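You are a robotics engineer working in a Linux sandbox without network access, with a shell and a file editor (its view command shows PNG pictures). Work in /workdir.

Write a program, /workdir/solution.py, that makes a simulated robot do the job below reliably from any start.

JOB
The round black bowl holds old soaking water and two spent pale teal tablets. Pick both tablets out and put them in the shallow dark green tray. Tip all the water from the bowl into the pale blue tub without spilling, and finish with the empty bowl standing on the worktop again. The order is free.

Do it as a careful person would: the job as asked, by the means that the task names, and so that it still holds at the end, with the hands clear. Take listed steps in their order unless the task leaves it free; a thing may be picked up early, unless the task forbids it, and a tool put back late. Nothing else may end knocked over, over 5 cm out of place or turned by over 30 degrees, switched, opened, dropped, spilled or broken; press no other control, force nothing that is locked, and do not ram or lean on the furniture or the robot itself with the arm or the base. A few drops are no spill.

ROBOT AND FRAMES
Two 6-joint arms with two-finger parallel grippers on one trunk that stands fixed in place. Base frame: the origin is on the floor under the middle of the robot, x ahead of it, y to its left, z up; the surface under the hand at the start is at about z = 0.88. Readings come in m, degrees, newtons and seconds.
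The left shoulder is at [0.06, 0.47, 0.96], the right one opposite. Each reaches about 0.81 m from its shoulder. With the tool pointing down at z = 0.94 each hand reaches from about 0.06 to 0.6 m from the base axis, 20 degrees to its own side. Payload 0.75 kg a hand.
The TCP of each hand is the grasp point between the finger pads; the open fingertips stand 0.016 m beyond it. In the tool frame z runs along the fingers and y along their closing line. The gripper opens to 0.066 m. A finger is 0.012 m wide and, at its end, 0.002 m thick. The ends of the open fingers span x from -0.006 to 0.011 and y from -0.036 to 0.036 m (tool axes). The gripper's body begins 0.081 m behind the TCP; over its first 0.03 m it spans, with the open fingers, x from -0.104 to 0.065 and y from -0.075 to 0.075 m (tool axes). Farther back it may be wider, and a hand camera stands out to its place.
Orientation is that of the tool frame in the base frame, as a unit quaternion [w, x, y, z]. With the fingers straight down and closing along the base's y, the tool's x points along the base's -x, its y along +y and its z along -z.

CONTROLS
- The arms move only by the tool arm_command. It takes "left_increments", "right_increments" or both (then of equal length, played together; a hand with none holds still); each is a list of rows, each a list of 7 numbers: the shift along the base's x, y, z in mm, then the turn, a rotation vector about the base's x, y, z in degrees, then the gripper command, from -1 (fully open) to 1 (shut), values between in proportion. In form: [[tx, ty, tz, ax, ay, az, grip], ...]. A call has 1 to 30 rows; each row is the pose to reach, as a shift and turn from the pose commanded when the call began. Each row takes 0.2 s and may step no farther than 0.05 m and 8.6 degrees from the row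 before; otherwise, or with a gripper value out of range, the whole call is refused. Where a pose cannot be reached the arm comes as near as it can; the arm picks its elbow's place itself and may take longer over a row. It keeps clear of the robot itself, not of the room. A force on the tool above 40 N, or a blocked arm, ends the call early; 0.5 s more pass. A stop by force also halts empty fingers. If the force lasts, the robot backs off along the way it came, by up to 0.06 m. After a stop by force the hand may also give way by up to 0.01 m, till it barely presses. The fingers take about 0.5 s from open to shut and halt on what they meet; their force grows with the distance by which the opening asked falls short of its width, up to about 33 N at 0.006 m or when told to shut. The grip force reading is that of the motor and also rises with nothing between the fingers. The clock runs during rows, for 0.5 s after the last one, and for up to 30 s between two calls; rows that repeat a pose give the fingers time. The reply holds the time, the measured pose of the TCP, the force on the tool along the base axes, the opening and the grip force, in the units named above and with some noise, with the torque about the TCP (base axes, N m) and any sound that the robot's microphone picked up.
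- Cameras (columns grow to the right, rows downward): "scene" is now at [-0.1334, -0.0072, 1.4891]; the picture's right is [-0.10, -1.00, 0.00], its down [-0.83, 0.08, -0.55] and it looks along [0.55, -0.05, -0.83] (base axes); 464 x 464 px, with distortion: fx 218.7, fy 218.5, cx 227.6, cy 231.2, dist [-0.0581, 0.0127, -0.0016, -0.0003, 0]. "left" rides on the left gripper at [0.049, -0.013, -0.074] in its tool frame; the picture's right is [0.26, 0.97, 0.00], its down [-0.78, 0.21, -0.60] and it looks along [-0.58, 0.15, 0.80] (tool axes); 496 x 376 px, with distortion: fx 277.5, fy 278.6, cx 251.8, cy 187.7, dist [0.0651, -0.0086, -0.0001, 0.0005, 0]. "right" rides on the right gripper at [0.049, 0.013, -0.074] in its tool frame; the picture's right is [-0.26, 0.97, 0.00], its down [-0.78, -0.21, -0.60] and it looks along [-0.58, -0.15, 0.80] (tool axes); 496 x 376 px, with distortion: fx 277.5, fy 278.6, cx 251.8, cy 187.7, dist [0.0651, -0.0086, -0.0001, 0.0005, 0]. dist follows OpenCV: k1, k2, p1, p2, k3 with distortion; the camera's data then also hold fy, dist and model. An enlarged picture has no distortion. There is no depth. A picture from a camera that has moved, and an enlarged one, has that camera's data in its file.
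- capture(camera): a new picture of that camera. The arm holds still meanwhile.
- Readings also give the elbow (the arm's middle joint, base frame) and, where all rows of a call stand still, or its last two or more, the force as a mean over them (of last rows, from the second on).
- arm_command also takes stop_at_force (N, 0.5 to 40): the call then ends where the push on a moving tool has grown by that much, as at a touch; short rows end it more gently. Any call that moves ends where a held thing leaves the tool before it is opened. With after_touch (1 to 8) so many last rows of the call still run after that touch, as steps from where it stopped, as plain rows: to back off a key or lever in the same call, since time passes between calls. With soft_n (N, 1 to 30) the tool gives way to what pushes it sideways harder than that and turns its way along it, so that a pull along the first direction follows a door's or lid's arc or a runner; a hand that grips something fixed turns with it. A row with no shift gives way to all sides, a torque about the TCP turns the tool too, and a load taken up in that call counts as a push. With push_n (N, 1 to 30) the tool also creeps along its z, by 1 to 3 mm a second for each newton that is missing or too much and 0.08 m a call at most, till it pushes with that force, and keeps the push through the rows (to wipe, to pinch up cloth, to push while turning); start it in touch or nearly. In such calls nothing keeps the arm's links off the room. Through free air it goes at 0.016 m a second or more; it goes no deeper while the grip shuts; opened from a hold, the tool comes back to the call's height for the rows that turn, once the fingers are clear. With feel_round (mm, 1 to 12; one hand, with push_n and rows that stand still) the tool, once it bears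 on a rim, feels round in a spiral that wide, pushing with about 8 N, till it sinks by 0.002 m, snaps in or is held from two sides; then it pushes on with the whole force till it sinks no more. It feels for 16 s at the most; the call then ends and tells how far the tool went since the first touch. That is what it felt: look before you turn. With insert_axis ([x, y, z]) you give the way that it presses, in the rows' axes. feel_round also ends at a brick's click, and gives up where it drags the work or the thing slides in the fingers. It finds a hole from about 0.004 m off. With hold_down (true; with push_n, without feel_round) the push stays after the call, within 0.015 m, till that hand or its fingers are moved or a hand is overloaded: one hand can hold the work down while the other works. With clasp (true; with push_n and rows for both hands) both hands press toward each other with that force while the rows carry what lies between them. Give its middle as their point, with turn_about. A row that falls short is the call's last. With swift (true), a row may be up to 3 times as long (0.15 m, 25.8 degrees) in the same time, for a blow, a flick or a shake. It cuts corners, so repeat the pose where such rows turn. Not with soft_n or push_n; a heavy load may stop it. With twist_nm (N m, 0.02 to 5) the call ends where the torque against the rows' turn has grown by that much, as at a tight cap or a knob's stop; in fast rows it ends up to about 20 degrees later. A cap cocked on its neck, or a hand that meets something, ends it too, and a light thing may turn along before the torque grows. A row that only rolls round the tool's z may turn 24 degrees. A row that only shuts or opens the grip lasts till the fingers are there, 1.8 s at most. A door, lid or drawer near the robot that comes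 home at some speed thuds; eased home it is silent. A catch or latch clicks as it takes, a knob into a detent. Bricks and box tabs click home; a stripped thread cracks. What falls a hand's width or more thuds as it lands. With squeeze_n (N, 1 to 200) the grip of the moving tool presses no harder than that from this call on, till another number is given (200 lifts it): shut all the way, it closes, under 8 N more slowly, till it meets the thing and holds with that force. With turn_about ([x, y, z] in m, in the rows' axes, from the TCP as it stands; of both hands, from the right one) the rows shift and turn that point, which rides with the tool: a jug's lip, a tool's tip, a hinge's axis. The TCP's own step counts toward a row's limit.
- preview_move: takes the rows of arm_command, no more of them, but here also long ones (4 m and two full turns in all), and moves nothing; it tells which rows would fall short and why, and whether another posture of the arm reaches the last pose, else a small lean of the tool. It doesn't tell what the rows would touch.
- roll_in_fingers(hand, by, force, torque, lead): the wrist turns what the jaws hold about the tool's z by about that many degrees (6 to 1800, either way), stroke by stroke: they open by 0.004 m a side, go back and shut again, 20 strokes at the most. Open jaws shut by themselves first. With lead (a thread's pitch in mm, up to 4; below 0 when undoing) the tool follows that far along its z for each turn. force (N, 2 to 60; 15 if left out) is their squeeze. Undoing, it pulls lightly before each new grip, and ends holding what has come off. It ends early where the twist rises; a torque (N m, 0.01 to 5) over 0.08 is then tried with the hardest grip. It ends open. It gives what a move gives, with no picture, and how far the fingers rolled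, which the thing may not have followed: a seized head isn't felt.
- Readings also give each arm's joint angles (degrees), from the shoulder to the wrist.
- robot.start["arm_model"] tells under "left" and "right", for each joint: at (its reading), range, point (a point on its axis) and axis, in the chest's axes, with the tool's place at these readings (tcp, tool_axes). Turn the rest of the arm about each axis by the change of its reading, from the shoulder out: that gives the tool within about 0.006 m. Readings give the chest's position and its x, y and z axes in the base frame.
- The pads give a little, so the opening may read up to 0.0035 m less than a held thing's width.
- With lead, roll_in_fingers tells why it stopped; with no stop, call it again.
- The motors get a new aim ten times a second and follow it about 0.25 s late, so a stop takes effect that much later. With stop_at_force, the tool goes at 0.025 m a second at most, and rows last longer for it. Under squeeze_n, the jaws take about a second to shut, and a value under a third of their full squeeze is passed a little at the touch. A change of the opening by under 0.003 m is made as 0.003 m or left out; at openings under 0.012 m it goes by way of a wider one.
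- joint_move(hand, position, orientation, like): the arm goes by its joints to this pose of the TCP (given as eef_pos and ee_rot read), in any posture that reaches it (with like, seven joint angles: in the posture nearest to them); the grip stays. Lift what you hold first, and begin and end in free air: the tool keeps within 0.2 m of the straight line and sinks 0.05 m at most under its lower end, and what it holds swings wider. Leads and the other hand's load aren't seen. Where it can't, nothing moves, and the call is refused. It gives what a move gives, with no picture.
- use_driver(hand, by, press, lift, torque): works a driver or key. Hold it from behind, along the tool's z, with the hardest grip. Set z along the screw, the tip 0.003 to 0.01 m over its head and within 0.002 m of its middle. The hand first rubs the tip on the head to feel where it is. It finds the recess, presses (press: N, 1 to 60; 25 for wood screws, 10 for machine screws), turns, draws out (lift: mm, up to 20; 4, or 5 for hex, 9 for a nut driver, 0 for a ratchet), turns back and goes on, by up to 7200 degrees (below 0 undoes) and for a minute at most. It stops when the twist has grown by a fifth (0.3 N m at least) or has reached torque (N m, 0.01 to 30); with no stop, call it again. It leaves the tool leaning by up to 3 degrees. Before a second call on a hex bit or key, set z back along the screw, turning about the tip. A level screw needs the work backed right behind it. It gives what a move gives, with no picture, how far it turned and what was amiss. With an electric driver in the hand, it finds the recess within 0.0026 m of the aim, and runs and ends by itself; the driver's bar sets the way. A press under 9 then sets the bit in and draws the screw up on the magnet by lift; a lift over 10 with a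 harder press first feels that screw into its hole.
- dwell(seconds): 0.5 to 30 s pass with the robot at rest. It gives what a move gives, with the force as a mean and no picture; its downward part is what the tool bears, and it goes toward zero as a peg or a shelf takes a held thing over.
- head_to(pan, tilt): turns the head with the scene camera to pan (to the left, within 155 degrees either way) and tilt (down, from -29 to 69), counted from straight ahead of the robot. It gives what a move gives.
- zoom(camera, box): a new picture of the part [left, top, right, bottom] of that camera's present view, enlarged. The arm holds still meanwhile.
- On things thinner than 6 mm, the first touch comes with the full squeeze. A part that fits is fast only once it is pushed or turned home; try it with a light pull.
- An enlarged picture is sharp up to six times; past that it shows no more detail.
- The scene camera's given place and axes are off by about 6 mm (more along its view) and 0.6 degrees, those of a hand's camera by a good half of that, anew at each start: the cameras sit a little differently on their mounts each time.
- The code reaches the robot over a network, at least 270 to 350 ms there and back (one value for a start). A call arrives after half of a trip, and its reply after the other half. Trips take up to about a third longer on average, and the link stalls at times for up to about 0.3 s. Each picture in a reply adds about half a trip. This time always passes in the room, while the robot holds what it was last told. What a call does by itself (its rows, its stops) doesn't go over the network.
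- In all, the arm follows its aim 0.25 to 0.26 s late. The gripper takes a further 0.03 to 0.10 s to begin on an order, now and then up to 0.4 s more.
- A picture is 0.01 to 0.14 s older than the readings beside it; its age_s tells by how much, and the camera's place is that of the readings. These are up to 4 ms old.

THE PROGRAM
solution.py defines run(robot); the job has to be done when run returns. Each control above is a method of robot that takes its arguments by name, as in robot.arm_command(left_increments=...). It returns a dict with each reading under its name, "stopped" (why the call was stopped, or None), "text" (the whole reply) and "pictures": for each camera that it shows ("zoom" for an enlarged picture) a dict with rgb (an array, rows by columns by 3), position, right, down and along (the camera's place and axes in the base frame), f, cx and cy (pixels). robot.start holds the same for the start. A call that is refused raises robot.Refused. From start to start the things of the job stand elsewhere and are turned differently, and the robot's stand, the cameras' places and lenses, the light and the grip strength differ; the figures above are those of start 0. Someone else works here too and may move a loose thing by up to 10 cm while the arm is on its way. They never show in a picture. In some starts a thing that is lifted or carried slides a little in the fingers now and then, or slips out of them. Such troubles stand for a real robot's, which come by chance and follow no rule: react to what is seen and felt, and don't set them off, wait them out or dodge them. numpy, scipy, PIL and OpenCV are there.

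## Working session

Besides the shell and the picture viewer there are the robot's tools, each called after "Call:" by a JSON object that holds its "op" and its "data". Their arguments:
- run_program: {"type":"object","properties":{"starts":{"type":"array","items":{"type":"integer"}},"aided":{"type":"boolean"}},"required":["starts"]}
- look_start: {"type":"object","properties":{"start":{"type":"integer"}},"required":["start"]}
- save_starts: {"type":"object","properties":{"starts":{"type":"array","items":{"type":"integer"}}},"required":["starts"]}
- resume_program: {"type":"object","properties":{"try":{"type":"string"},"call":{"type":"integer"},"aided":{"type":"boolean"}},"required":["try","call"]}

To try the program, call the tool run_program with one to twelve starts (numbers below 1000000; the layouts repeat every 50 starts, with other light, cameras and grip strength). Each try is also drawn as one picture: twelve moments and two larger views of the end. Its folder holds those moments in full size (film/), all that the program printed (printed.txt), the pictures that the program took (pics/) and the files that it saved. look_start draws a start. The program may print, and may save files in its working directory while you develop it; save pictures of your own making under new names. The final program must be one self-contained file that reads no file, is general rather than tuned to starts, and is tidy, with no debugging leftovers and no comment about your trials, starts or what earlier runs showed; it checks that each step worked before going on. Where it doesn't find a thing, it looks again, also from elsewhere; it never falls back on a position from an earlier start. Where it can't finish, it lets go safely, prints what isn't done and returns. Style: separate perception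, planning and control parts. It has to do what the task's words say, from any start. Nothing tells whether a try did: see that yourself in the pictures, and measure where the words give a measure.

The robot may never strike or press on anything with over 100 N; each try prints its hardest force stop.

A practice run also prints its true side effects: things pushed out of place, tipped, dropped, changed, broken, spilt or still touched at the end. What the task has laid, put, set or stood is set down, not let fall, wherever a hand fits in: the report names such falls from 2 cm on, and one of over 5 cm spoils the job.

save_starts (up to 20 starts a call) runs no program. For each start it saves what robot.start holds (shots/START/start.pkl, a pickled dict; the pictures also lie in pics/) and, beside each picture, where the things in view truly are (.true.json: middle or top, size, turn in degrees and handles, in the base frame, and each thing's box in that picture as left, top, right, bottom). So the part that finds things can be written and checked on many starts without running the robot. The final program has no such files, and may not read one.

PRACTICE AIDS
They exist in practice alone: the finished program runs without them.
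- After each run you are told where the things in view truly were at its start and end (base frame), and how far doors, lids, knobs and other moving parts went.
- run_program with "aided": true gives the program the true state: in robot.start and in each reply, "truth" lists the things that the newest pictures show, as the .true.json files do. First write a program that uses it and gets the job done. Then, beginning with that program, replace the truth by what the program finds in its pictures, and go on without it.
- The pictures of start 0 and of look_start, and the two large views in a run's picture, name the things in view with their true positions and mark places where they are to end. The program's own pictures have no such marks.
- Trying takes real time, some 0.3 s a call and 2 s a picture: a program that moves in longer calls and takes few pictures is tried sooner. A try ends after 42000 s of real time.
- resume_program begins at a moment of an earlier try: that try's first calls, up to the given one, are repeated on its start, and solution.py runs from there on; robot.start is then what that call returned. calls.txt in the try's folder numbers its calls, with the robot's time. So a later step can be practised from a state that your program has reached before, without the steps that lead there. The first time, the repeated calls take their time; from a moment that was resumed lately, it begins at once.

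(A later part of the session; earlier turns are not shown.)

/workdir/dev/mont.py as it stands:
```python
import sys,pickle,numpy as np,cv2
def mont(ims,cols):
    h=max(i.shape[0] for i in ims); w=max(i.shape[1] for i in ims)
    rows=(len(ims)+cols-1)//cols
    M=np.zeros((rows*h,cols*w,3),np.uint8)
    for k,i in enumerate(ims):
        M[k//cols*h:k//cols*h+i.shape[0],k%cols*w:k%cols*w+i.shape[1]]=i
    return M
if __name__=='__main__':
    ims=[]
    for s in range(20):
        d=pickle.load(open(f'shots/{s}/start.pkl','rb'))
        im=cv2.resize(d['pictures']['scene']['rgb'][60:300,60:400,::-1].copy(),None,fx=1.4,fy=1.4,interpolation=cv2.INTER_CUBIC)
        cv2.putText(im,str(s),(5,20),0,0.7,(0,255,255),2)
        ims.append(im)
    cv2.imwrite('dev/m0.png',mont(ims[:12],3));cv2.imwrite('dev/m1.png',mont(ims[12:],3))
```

```bash
cd /workdir && ls -R runs/002_start0 | head -50; cat runs/002_start0/calls.txt; head -c 4500 runs/002_start0/printed.txt | cut -c1-900
```

```text
runs/002_start0:
calls.txt
film
film.png
log.pkl
pics
printed.txt
solution.py

runs/002_start0/film:
00_0s.png
01_0s.png
02_6s.png
03_6s.png
04_6s.png
05_6s.png
06_12s.png
07_12s.png
08_12s.png
09_12s.png
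10_12s.png
11_12s.png

runs/002_start0/pics:
000_left.json
000_left.png
000_right.json
000_right.png
000_scene.json
000_scene.png
001_zoom.json
001_zoom.png
002_zoom.json
002_zoom.png
004_left.json
004_left.png
005_zoom.json
005_zoom.png
008_left.json
008_left.png
009_zoom.json
009_zoom.png
012_left.json
012_left.png
1 0.2 s zoom
2 0.6 s zoom
3 3.6 s arm_command
4 3.9 s capture
5 4.4 s zoom
6 5.9 s arm_command
7 6.3 s capture
8 6.7 s zoom
9 8.7 s dwell
10 10.1 s arm_command
11 10.4 s capture
12 10.9 s preview_move
13 12.2 s head_to
[{'name': 'cleaning tablet', 'centre': [0.317, 0.102, 0.888], 'size': [0.024, 0.024, 0.007], 'yaw': -173.0, 'tilt': 0, 'foot_top_z': [0.885, 0.892]}, {'name': 'spent battery tray', 'centre': [0.547, 0.082, 0.895], 'size': [0.11, 0.12, 0.03], 'yaw': 158.0, 'tilt': 0, 'foot_top_z': [0.88, 0.91]}, {'name': 'cleaning tablet', 'centre': [0.349, 0.106, 0.888], 'size': [0.024, 0.024, 0.007], 'yaw': -173.0, 'tilt': 0, 'foot_top_z': [0.885, 0.892]}, {'name': 'tint bowl', 'centre': [0.333, 0.104, 0.91], 'size': [0.104, 0.099, 0.06], 'yaw': -173.0, 'tilt': 0, 'foot_top_z': [0.88, 0.94]}, {'name': 'detergent tablet tub', 'centre': [0.44, -0.108, 0.897], 'size': [0.14, 0.11, 0.035], 'yaw': -45.0, 'tilt': 0, 'foot_top_z': [0.88, 0.915]}, {'name': 'brush cup', 'centre': [0.448, -0.53, 0.928], 'size': [0.072, 0.068, 0.095], 'yaw': 0.0, 'tilt': 0, 'foot_top_z': [0.88, 0.975]}, {'name': 'powder brush', 'c
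['Refused', 'start']
--- z0 ['zoom']
3.52 times; it has an f, cx and cy of its own
--- z1 ['zoom']
3.67 times; it has an f, cx and cy of its own
--- m1 []
clock: 3.6
left_eef_pos: [0.3311, 0.106, 1.0062]
left_ee_rot: [-0.001, 0.001, 1.0, -0.001]
left_force: [1.9, -3.2, 7.2]
left_ft_torque: [0.39, 0.12, 0.01]
left_finger_gap: 0.0659
left_finger_force: 0.0
left_joint angles: [53.3, 19.1, 0.0, 74.3, 0.2, 86.6, 53.1]
left_elbow: [0.1522, 0.3459, 1.2241]
right_eef_pos: [0.3006, -0.4701, 1.1585]
right_ee_rot: [-0.004, 0.002, 1.0, 0.0]
right_force: [-0.2, -0.3, -1.6]
right_ft_torque: [0.02, -0.23, 0.03]
right_finger_gap: 0.0659
right_finger_force: 0.1
right_joint angles: [0.0, -19.2, 0.0, 90.7, 0.0, 109.0, 0.1]
right_elbow: [0.0179, -0.4699, 1.2629]
left joints allow a turn about the tool's z of: [220.0, -120.0]
chest position: [-0.0001, -0.0002, 0.96]
chest axes: [[1.0, 0.0, 0.0], [0.0, 1.0, 0.0], [0.0, 0.0, 1.0]]
head pan, tilt: [-5.6, 56.3]
dict_keys(['stopped', 'text', 'clock', 'left_eef_pos', 'left_ee_rot', 'left_force', 'left_ft_torque', 'left_finger_gap', 'left_finger_force', 'left_joint angles', 'left_elbow', 'right_eef_pos', 'right_ee_rot', 'right_force', 'right_ft_torque', 'right_finger_gap', 'right_finger_force', 'right_joint angles', 'right_elbow', "left joints allow a turn about the tool's z of", 'chest position', 'chest axes', 'head pan, tilt', 'truth', 'pictures'])
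[{'name': 'cleaning tablet', 'centre': [0.317, 0.102, 0.888], 'size': [0.024, 0.024, 0.007], 'yaw': -173.0, 'tilt': 0, 'foot_top_z': [0.885, 0.892]}, {'name': 'spent battery tray', 'centre': [0.547, 0.082, 0.895], 'size': [0.11, 0.12, 0.03], 'yaw': 158.0, 'tilt': 0, 'foot_top_z': [0.88, 0.91]}, {'name': 'cleaning tablet', 'centre': [0.349, 0.106, 0.888], 'size': [0.024, 0.024, 0.007], 'yaw': -173.0, 'tilt': 0, 'foot_top_z': [0.885, 0.892]}, {'name': 'tint bowl', 'centre': [0.333, 0.104, 0.91], 'size': [0.104, 0.099, 0.06], 'yaw': -173.0, 'tilt': 0, 'foot_top_z': [0.88, 0.94]}, {'name': 'detergent tablet tub', 'centre': [0.44, -0.108, 0.897], 'size': [0.14, 0.11, 0.035], 'yaw': -45.0, 'tilt': 0, 'foot_top_z': [0.88, 0.915]}, {'name': 'brush cup', 'centre': [0.448, -0.53, 0.928], 'size': [0.072, 0.068, 0.095], 'yaw': 0.0, 'tilt': 0, 'foot_top_z': [0.88, 0.975]}, {'name': 'press-on nail hol
```

View /workdir/runs/002_start0/film.png

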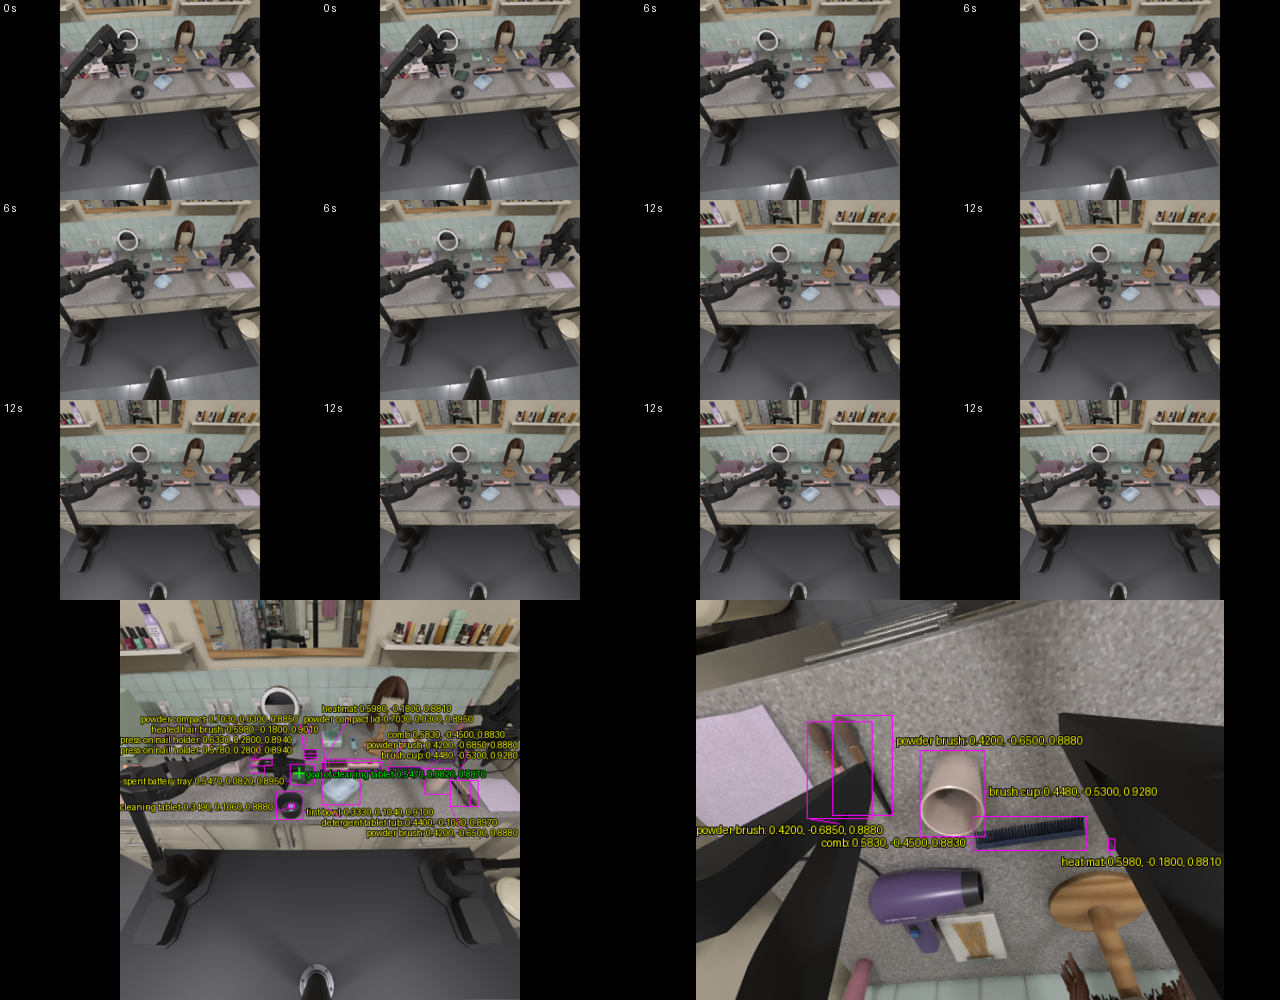

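```bash
cd /workdir && python -c "
import sys; sys.path.insert(0,'dev')
from mont import *
d='runs/002_start0/pics/'
ims=[cv2.imread(d+n+'.png') for n in ['001_zoom','002_zoom','009_zoom','004_left','005_zoom','008_left','012_left']]
print([i.shape for i in ims])
g=lambda i:(255*(i/255.)**0.7).astype('uint8')
cv2.imwrite('dev/v.png',mont([g(i) for i in ims],3))
"; cat runs/002_start0/pics/001_zoom.json; cat runs/002_start0/pics/005_zoom.json;  cat runs/002_start0/pics/004_left.json
```

```text
[(464, 464, 3), (464, 464, 3), (464, 464, 3), (376, 496, 3), (375, 496, 3), (376, 496, 3), (376, 496, 3)]
{"position": [-0.1334, -0.0072, 1.4891], "right": [-0.0969, -0.9953, 0.0], "down": [-0.8283, 0.0807, -0.5545], "along": [0.5518, -0.0537, -0.8322], "f": 770.3, "cx": 313.2, "cy": 361.4, "age_s": 0.124}{"position": [0.2825, 0.0929, 1.0795], "right": [-0.2541, 0.9672, 0.0001], "down": [0.7776, 0.2042, 0.5947], "along": [0.5752, 0.1512, -0.8039], "f": 440.8, "cx": 220.1, "cy": 199.2, "age_s": 0.122}{"position": [0.2823, 0.093, 1.08], "right": [-0.254, 0.9672, -0.0006], "down": [0.7773, 0.2045, 0.5949], "along": [0.5756, 0.1507, -0.8037], "f": 277.5, "cx": 251.8, "cy": 187.7, "fy": 278.6, "dist": [0.0651, -0.0086, -0.0001, 0.0005, 0], "model": "radial", "age_s": 0.116}
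```

View /workdir/dev/v.png

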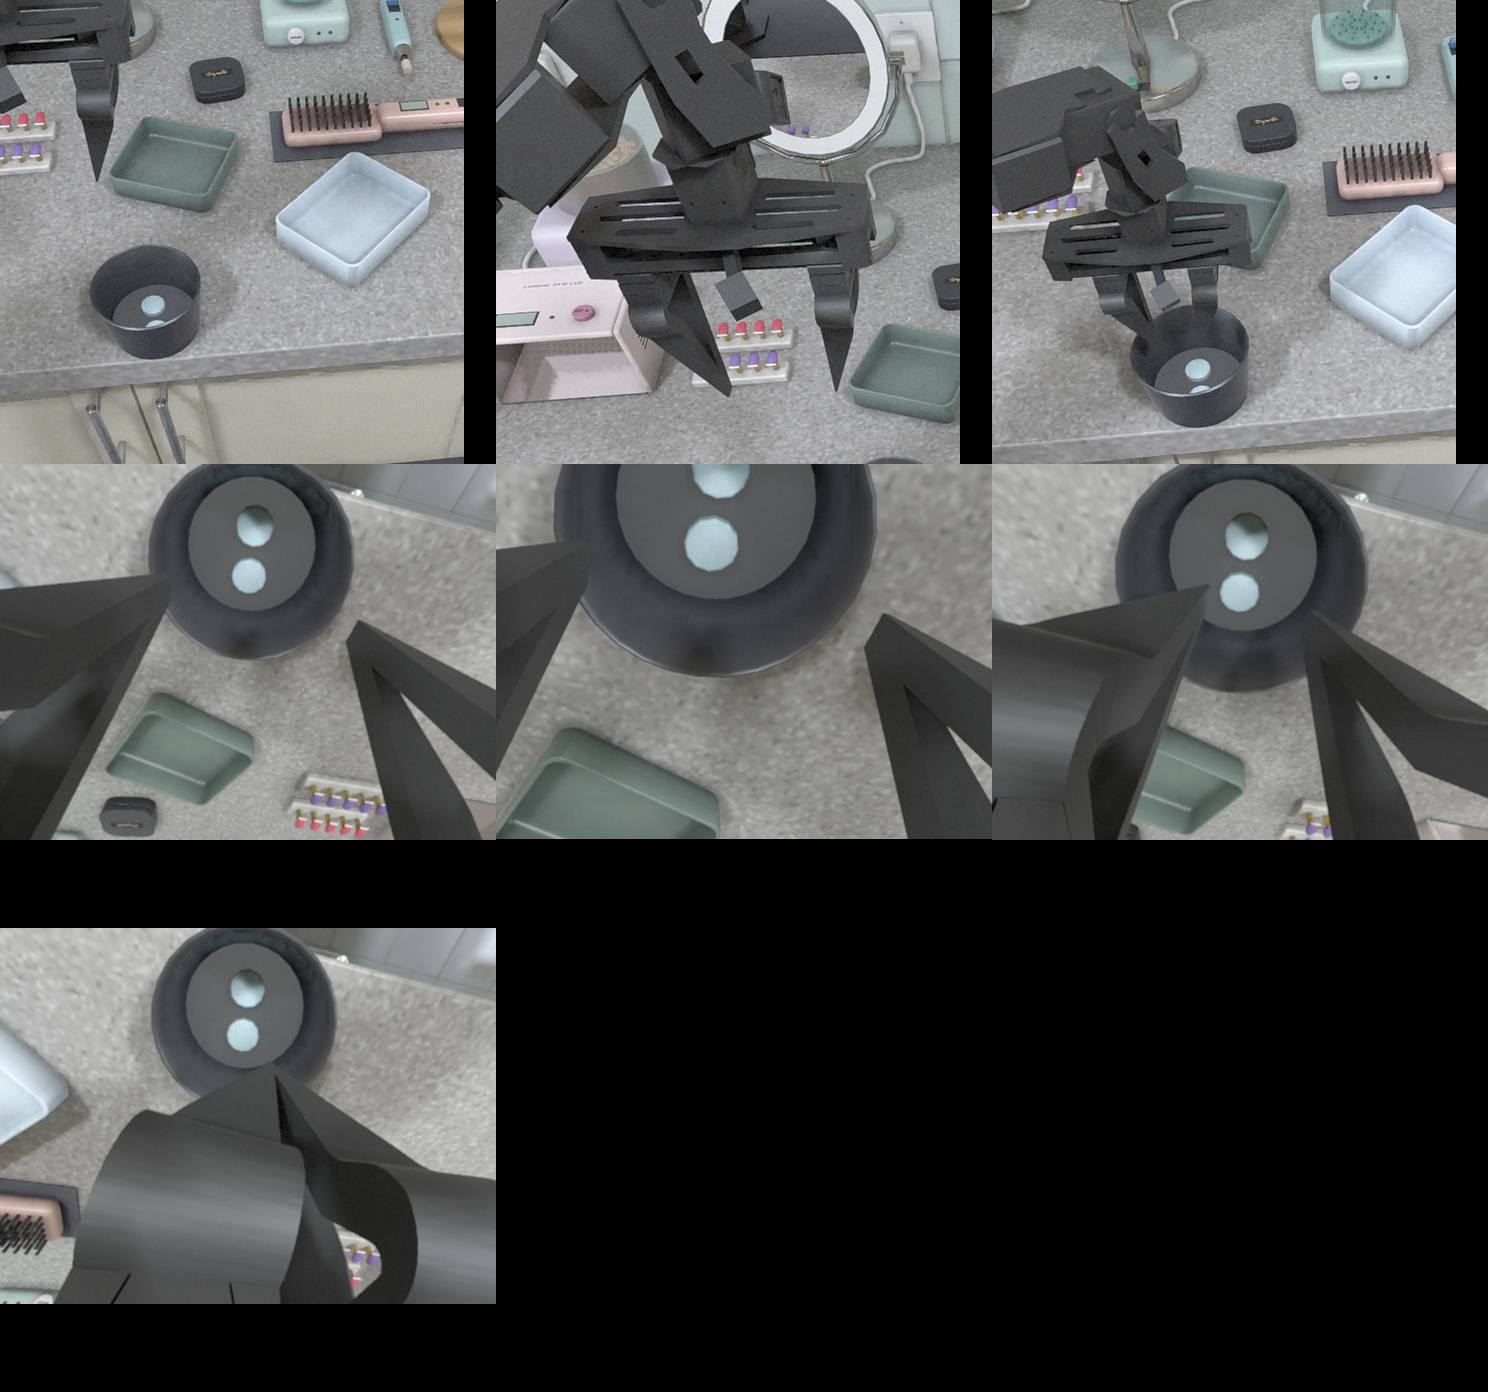

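```bash
cd /workdir && cat > dev/lib.py <<'E'
import numpy as np, cv2, pickle, json
from scipy.spatial.transform import Rotation as Rot
from scipy.optimize import least_squares
from mont import mont
class Cam:
    def __init__(s,p):
        s.rgb=p.get('rgb'); s.p=np.array(p['position'],float)
        R=np.array([p['right'],p['down'],p['along']],float).T
        u,_,vt=np.linalg.svd(R); s.R=u@vt
        s.K=np.array([[p['f'],0,p['cx']],[0,p.get('fy',p['f']),p['cy']],[0,0,1.]])
        s.d=np.array(p.get('dist',np.zeros(5)),float)
    def proj(s,P):
        P=np.asarray(P,float); c=(P-s.p)@s.R
        x,y=c[...,0]/c[...,2],c[...,1]/c[...,2]; r2=x*x+y*y
        k1,k2,p1,p2,k3=s.d; g=1+r2*(k1+r2*(k2+r2*k3))
        u=s.K[0,0]*(x*g+2*p1*x*y+p2*(r2+2*x*x))+s.K[0,2]
        v=s.K[1,1]*(y*g+p1*(r2+2*y*y)+2*p2*x*y)+s.K[1,2]
        bad=(c[...,2]<=0)|(r2>3)
        return np.stack([np.where(bad,-1e4,u),np.where(bad,-1e4,v)],-1)
    def rays(s,uv):
        n=cv2.undistortPoints(np.asarray(uv,float).reshape(-1,1,2),s.K,s.d).reshape(-1,2)
        return np.c_[n,np.ones(len(n))]@s.R.T
    def hit(s,uv,z):
        r=s.rays(uv); return s.p+r*((z-s.p[2])/r[:,2])[:,None]
def top(cam,x0,x1,y0,y1,z=0.88,res=0.001):
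    X,Y=np.meshgrid(np.arange(x0,x1,res),np.arange(y0,y1,res),indexing='ij')
    uv=cam.proj(np.stack([X,Y,np.full_like(X,z)],-1)).astype(np.float32)
    return cv2.remap(cam.rgb,uv[...,0],uv[...,1],cv2.INTER_LINEAR)
def qR(q): return Rot.from_quat([q[1],q[2],q[3],q[0]]).as_matrix()
def gam(i,g=0.7): return (255*(i/255.)**g).astype('uint8')
E
cat > dev/t1.py <<'E'
from lib import *
L=dict(pickle.load(open('../runs/002_start0/log.pkl','rb')))
S=Cam(L['z0']['pictures']['zoom']); H=Cam(L['c1']['pictures']['left'])
b=(0.22,0.66,-0.15,0.3)
A=top(S,*b);B=top(H,*b)
def bp(i):
    g=np.log(i.astype(np.float32).mean(2)+5); f=cv2.GaussianBlur(g,(0,0),1.2)-cv2.GaussianBlur(g,(0,0),5)
    return np.repeat(np.clip(128+f*1500,0,255).astype('uint8')[...,None],3,2)
cv2.imwrite('v.png',mont([A[...,::-1],B[...,::-1],bp(A),bp(B)],2))
E
cd dev && python t1.py
```

```text
(no output)
```

View /workdir/dev/v.png

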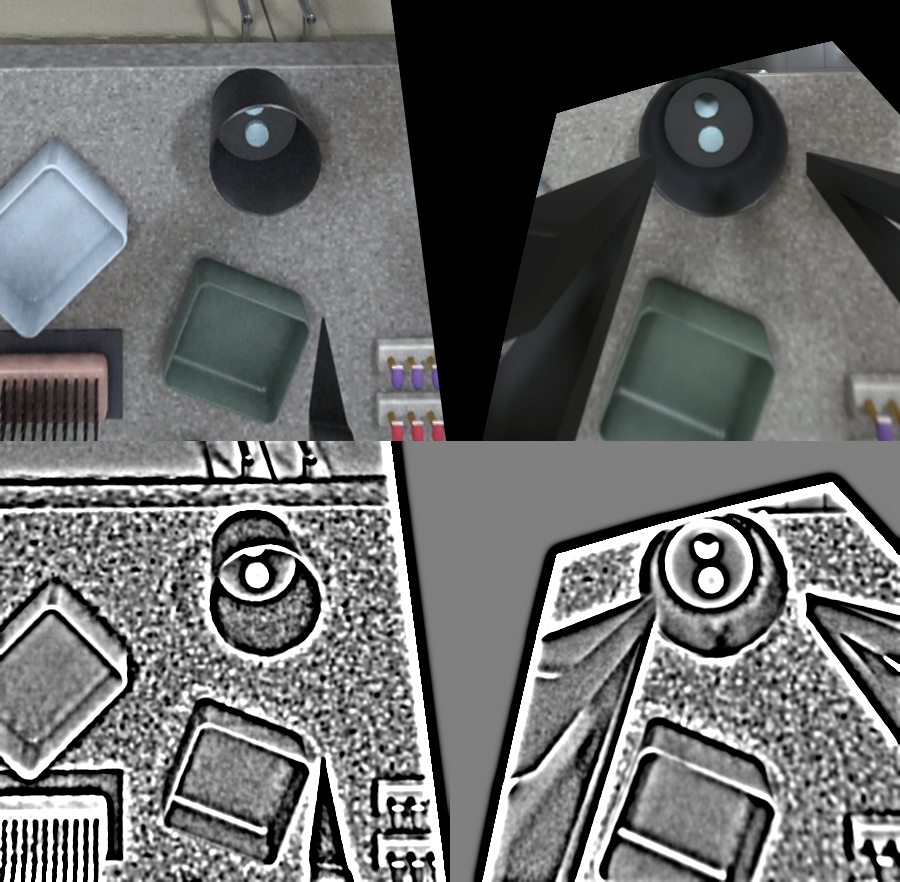

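```bash
cd /workdir/dev && cat > reg.py <<'E'
from lib import *
import copy
def speckle(t):
    g=np.log(t.astype(np.float32).mean(2)+5)
    f=cv2.GaussianBlur(g,(0,0),1.0)-cv2.GaussianBlur(g,(0,0),3.5)
    sm=cv2.GaussianBlur(t.astype(np.float32),(0,0),2.5)
    l=sm.mean(2)+1; 
    ref=np.median(sm[l>60],0); 
    ch=np.log((sm+1)/ref); lum=ch.mean(2); col=np.abs(ch-lum[...,None]).max(2)
    ok=(col<0.06)&(lum>-0.55)&(lum<0.45)&(np.abs(f)<0.12)
    ok=cv2.erode(ok.astype(np.uint8),np.ones((9,9),np.uint8),borderValue=0)
    return np.clip(f,-.06,.06)*ok,ok
def register(M,box,cam,verbose=True):
    cam=copy.copy(cam); fm,okm=M
    for it,(h,rad) in enumerate([(14,45),(14,8),(12,4)]):
        f,ok=speckle(top(cam,*box)); cov=cv2.blur(ok.astype(np.float32),(2*h+1,2*h+1))
        fp=np.pad(fm,rad+h); P=[];Q=[];sc=[]
        for i in range(h,f.shape[0]-h,12):
            for j in range(h,f.shape[1]-h,12):
                if cov[i,j]<0.8: continue
                r=cv2.matchTemplate(fp[i:i+2*(rad+h)+1,j:j+2*(rad+h)+1],f[i-h:i+h+1,j-h:j+h+1],cv2.TM_CCORR_NORMED)
                a,b=np.unravel_index(r.argmax(),r.shape)
                if r[a,b]<0.35 or min(a,b)==0 or max(a,b)==2*rad: continue
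                da=0.5*(r[a-1,b]-r[a+1,b])/(r[a-1,b]-2*r[a,b]+r[a+1,b]); db=0.5*(r[a,b-1]-r[a,b+1])/(r[a,b-1]-2*r[a,b]+r[a,b+1])
                Q.append([box[0]+i*.001,box[2]+j*.001,.88]);P.append([box[0]+(i+a+da-rad)*.001,box[2]+(j+b+db-rad)*.001,.88]);sc.append(r[a,b])
        P=np.array(P);uv=cam.proj(np.array(Q))
        rv=cv2.Rodrigues(cam.R.T)[0];tv=(-cam.R.T@cam.p).reshape(3,1)
        good,rv,tv,inl=cv2.solvePnPRansac(P,uv,cam.K,cam.d,rv,tv,True,500,3.0 if it==0 else 1.5)
        R=cv2.Rodrigues(rv)[0].T; cam.R=R; cam.p=-R@tv.ravel()
        if verbose: print(it,(cov[h:-h:12,h:-h:12]>.8).sum(),len(P),len(inl),np.median(sc).round(2),np.sqrt(((cam.proj(P)-uv)[inl.ravel()]**2).mean()).round(2))
    return cam
if __name__=='__main__':
    L=dict(pickle.load(open('../runs/002_start0/log.pkl','rb')))
    S=Cam(L['z0']['pictures']['zoom'])
    b=(0.22,0.75,-0.2,0.35); M=speckle(top(S,*b))
    s0=pickle.load(open('../shots/0/start.pkl','rb'))
    for p in [s0['pictures']['left']]+[L[k]['pictures']['left'] for k in ['c1','c2','c3']]:
        H=Cam(p); T=register(M,b,H)
        o=np.array([-.049,.013,.074]); ct=np.array([[.26,.97,0],[-.78,.21,-.6],[-.58,.15,.8]])@o
        print('dpos',((T.p-H.p)*1000).round(1),'drot',np.degrees(Rot.from_matrix(T.R@H.R.T).as_rotvec()).round(2),'dtcp',((T.p+T.R@ct-H.p-H.R@ct)*1000).round(1))
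E
time python reg.py
```

```text
0 592 423 92 0.72 0.11
1 619 406 53 0.81 0.06
2 653 420 54 0.82 0.05
dpos [ 2.2  4.1 -6.8] drot [-1.06  2.41 -1.87] dtcp [-0.6  1.2 -9. ]
0 297 266 31 0.69 0.15
1 282 228 17 0.84 0.09
2 286 170 17 0.87 0.05
dpos [ 5.2 -0.6 -0.1] drot [-1.25  3.58 -0.23] dtcp [ 0.5 -2.4 -3.2]
0 165 139 16 0.7 0.16
1 121 90 6 0.85 0.03
2 117 80 6 0.9 0.05
dpos [ 4.5 -0.8  1.3] drot [-1.25  3.63 -0.01] dtcp [-0.3 -2.5 -1.9]
0 370 205 7 0.42 0.07
1 316 68 6 0.8 0.04
2 312 108 6 0.84 0.07
dpos [ 3.9  1.1 -2.2] drot [-1.43  3.35 -0.56] dtcp [-0.5 -1.2 -5.2]
real	0m2.248s
user	0m2.312s
sys	0m0.144s
```

```bash
cd /workdir
cat > solution.py <<'E'
import numpy as np, pickle
from scipy.spatial.transform import Rotation as Rot
LOG=[]
def qR(q): return Rot.from_quat([q[1],q[2],q[3],q[0]]).as_matrix()
DOWN=np.diag([-1.,1,-1])
def rv(v): return Rot.from_rotvec(np.radians(v)).as_matrix()
class Arm:
    def __init__(s,robot,h):
        s.r=robot;s.h=h;s.p=np.array(robot.start[h+'_eef_pos']);s.R=qR(robot.start[h+'_ee_rot']);s.g=-1
    def go(s,p,R=None,g=None,step=0.03,hold=0,tag='',**kw):
        R=s.R if R is None else R; s.g=s.g if g is None else g
        d=np.array(p)-s.p; w=Rot.from_matrix(R@s.R.T).as_rotvec(degrees=True)
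        n=int(max(1,np.ceil(np.linalg.norm(d)/step),np.ceil(np.linalg.norm(w)/7)))
        rows=[[*(d*1000*k/n),*(w*k/n),s.g] for k in range(1,n+1)]; rows+=[rows[-1]]*hold
        r=s.r.arm_command(**{s.h+'_increments':rows},**kw)
        s.p=np.array(p,float);s.R=R
        LOG.append((tag,s.h,s.p.copy(),s.R.copy(),r)); 
        print(tag,s.p.round(4),r[s.h+'_eef_pos'],r[s.h+'_force'],r[s.h+'_joint angles'],r['stopped'])
        return r
def pic(tag,r): LOG.append((tag,None,None,None,r)); return r
def zoom_at(robot,c,P,half):
    v=np.array(P)-c['position']; z=v@c['along']; u=c['f']*(v@c['right'])/z+c['cx']; w=c['f']*(v@c['down'])/z+c['cy']
    return robot.zoom(camera='scene',box=[int(u-half),int(w-half),int(u+half),int(w+half)])
def run(robot):
    s=robot.start; c=s['pictures']['scene']
    L=Arm(robot,'left')
    # finger shape: tool perpendicular to the line of sight
    P=np.array([0.30,0.08,1.08]); los=P-c['position']; los/=np.linalg.norm(los)
    y=np.cross([0,0,1],los); y/=np.linalg.norm(y); z=np.cross(los,y); z*=-np.sign(z[2]); 
    z=-z*np.array([1,1,-1])*0+z
    R0=np.c_[np.cross(y,z),y,z]
    for k,(R,g) in enumerate([(DOWN,-1),(DOWN@rv([0,0,90]),-1),(DOWN@rv([0,0,90]),1),(DOWN@rv([0,0,135]),-1),(DOWN@rv([0,0,180]),-1)]):
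        L.go(P,R,g,hold=3,tag='f%d'%k); pic('fz%d'%k,zoom_at(robot,c,P+[0,0,0.07],50))
    L.go(P,DOWN@rv([0,0,90]),-1)
    L.go([0.33,0.10,1.05],DOWN,-1,tag='a')
    for ax in range(3):
        for sg,n in [(1,8),(-1,12)]:
            for k in range(n):
                p=L.p.copy();p[ax]+=sg*0.003;L.go(p,tag='s%d'%ax)
    for k in range(4):
        r=robot.dwell(seconds=2); print(r['left_eef_pos'],r['left_force']); LOG.append(('dw','left',L.p.copy(),L.R.copy(),r))
    rng=np.random.default_rng(0)
    for k in range(25):
        R=rv([0,0,rng.uniform(-80,40)])@DOWN
        p=np.array([rng.uniform(.28,.42),rng.uniform(0.03,.2),rng.uniform(1.0,1.1)])
        if k>=12: R=rv(rng.normal(size=3)*[15,15,0])@R
        L.go(p,R,tag='r'); pic('rc',robot.capture(camera='left'))
    L.go([0.3,0.42,1.16],DOWN,tag='park')
    pic('map',zoom_at(robot,c,[0.44,0.03,0.88],72))
    pickle.dump(LOG,open('log.pkl','wb'))
E
```

```text
(no output)
```

Call:
{"op": "run_program", "data": {"starts": [0], "aided": true}}

```text
start 0: the program ran to its end; ended at 168 s after 128 calls; force stops 0; side effects: none; picture: runs/003_start0/film.png
truly, at the start (base frame, m): cleaning tablet middle [0.317, 0.102, 0.888], turned -173.0 degrees; spent battery tray middle [0.547, 0.082, 0.895], turned 158.0 degrees; cleaning tablet middle [0.349, 0.106, 0.888], turned -173.0 degrees; tint bowl middle [0.333, 0.104, 0.91], turned -173.0 degrees; detergent tablet tub middle [0.44, -0.108, 0.897], turned -45.0 degrees; brush cup middle [0.448, -0.53, 0.928], turned 0.0 degrees; powder brush middle [0.42, -0.65, 0.888], turned 0.0 degrees; powder brush middle [0.42, -0.685, 0.888], turned 0.0 degrees; comb middle [0.583, -0.45, 0.883], turned -90.0 degrees; press-on nail holder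 middle [0.578, 0.28, 0.894], turned -90.0 degrees
truly, at the end (base frame, m): cleaning tablet middle [0.317, 0.102, 0.888], turned -173.0 degrees; spent battery tray middle [0.547, 0.082, 0.895], turned 158.0 degrees; cleaning tablet middle [0.349, 0.106, 0.888], turned -173.0 degrees; tint bowl middle [0.333, 0.104, 0.91], turned -173.0 degrees; detergent tablet tub middle [0.44, -0.108, 0.897], turned -45.0 degrees; brush cup middle [0.448, -0.53, 0.928], turned 0.0 degrees; powder brush middle [0.42, -0.65, 0.888], turned 0.0 degrees; nail lamp start button middle [0.593, 0.415, 0.968], slid to -0.0 (shut 0.0, open 0.003); powder brush middle [0.42, -0.685, 0.888], turned 0.0 degrees; comb middle [0.583, -0.45, 0.883], turned -90.0 degrees; nail polish cap middle [0.596, 0.615, 0.936], turned -63.0 degrees; nail lamp middle [0.623, 0.46, 0.922], turned -90.0 degrees; press-on nail holder middle [0.578, 0.28, 0.894], turned -90.0 degrees; nail polish bottle middle [0.596, 0.615, 0.905], turned -63.0 degrees; heated hair brush switch middle [0.598, -0.271, 0.916], slid to -0.0 (shut 0.0, open 0.013); nail polish cap middle [0.608, 0.66, 0.936], turned -72.0 degrees
truly, parts that move: powder compact lid turns from 0 (shut) to 125 (open) degrees: -0 at the start, -0 to -0 on the way, -0 at the end; nail lamp start button slides from 0 (shut) to 3 (open) mm: -0 at the start, -0 to -0 on the way, -0 at the end; make-up mirror switch slides from 0 (shut) to 13 (open) mm: 0 at the start, 0 to 0 on the way, 0 at the end; brush washer start button slides from 0 (shut) to 3 (open) mm: -0 at the start, -0 to -0 on the way, -0 at the end; heated hair brush switch slides from 0 (shut) to 13 (open) mm: -0 at the start, -0 to -0 on the way, -0 at the end; make-up mirror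 head turns from 0 (shut) to 30 (open) degrees: 0 at the start, 0 to 0 on the way, 0 at the end
4, 17.3, -10.2] [53.0, 26.4, 0.0, 55.6, -0.1, 97.9, 76.3] None
r [0.2974 0.144  1.0647] [0.2997, 0.1444, 1.0578] [11.2, -13.5, 5.7] [53.1, 10.2, 0.0, 77.4, 1.0, 94.4, -23.0] None
r [0.3337 0.1995 1.0981] [0.3327, 0.1992, 1.0876] [-1.5, 0.6, -10.2] [44.5, 6.3, 0.0, 76.9, 0.5, 98.4, 37.8] None
r [0.3711 0.147  1.0389] [0.3683, 0.1543, 1.0397] [-11.6, 12.9, -7.0] [45.5, 16.6, 0.0, 71.8, 0.4, 92.0, 47.8] None
r [0.381  0.1193 1.031 ] [0.379, 0.1231, 1.031] [-14.5, 16.4, -9.6] [47.0, 23.6, 0.0, 62.5, 0.9, 94.7, -16.2] None
r [0.4045 0.1888 1.0358] [0.4056, 0.1882, 1.0254] [15.4, -14.6, 6.1] [38.8, 18.6, 0.0, 71.5, 0.8, 91.8, 16.6] None
r [0.3251 0.131  1.0338] [0.3264, 0.133, 1.0258] [13.1, -16.0, 6.3] [51.3, 14.7, 0.0, 77.1, 0.7, 89.4, 40.0] None
r [0.4046 0.0686 1.0623] [0.4004, 0.0713, 1.062] [-9.8, 10.3, -3.9] [49.3, 46.6, 0.0, 15.8, 0.6, 117.8, 17.2] None
r [0.3966 0.1638 1.0239] [0.394, 0.1652, 1.0117] [18.4, -15.3, 5.6] [39.2, 26.4, 0.0, 62.8, 7.3, 100.9, -29.2] None
r [0.343  0.1654 1.0231] [0.3409, 0.1683, 1.0169] [11.0, -10.5, 4.0] [45.4, 4.2, 0.0, 93.7, 3.7, 72.5, -17.0] None
r [0.3612 0.0808 1.0672] [0.3514, 0.1139, 1.0537] [-18.1, 21.9, -13.0] [49.8, 38.8, 0.0, 34.3, 2.5, 124.8, -15.1] None
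r [0.3681 0.1876 1.044 ] [0.3595, 0.2168, 1.023] [15.6, -8.1, 3.6] [27.0, 11.2, 0.0, 87.2, 26.6, 91.7, -35.8] None
r [0.3444 0.1588 1.0497] [0.3333, 0.1922, 1.0352] [-7.3, 12.5, -5.9] [56.9, 5.1, 0.0, 91.4, -22.9, 84.6, 95.9] None
r [0.3796 0.1885 1.0115] [0.3687, 0.2177, 1.0024] [0.6, -3.2, 7.3] [55.0, 10.0, 0.0, 94.7, -33.2, 82.6, 70.5] None
r [0.4009 0.1968 1.0957] [0.3888, 0.2285, 1.0823] [-15.7, 8.2, -10.0] [30.1, 12.7, 0.0, 70.2, 13.0, 101.6, -41.7] None
r [0.3472 0.0695 1.0802] [0.3372, 0.1017, 1.0644] [-10.8, 22.5, -11.5] [62.6, 30.3, 0.0, 49.2, -24.3, 112.0, 74.8] None
r [0.4103 0.0369 1.0732] [0.4011, 0.0671, 1.049] [11.2, -11.2, 6.2] [42.2, 13.9, 0.0, 81.1, 24.4, 57.2, 13.9] None
r [0.3861 0.1172 1.0929] [0.3737, 0.1472, 1.0797] [-16.7, 9.5, -8.8] [33.4, 16.3, 0.0, 69.3, 29.0, 94.1, -36.7] None
r [0.3402 0.1942 1.0562] [0.3306, 0.2244, 1.0375] [8.1, -11.1, 4.8] [54.3, -13.3, 0.0, 114.7, -26.8, 57.9, 26.7] None
r [0.2974 0.079  1.0586] [0.2887, 0.1162, 1.0418] [-5.3, 12.2, -4.5] [64.0, -4.5, 0.0, 103.9, -17.8, 55.3, 19.9] None
r [0.3378 0.1691 1.0627] [0.3261, 0.2002, 1.0483] [-12.9, 11.4, -8.3] [44.8, 12.5, 0.0, 76.9, 1.2, 103.4, 1.7] None
park [0.3  0.42 1.16] [0.2912, 0.4487, 1.1476] [8.4, -2.3, 10.0] [9.3, -29.4, 0.0, 101.6, -4.7, 95.8, 10.4] None
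```

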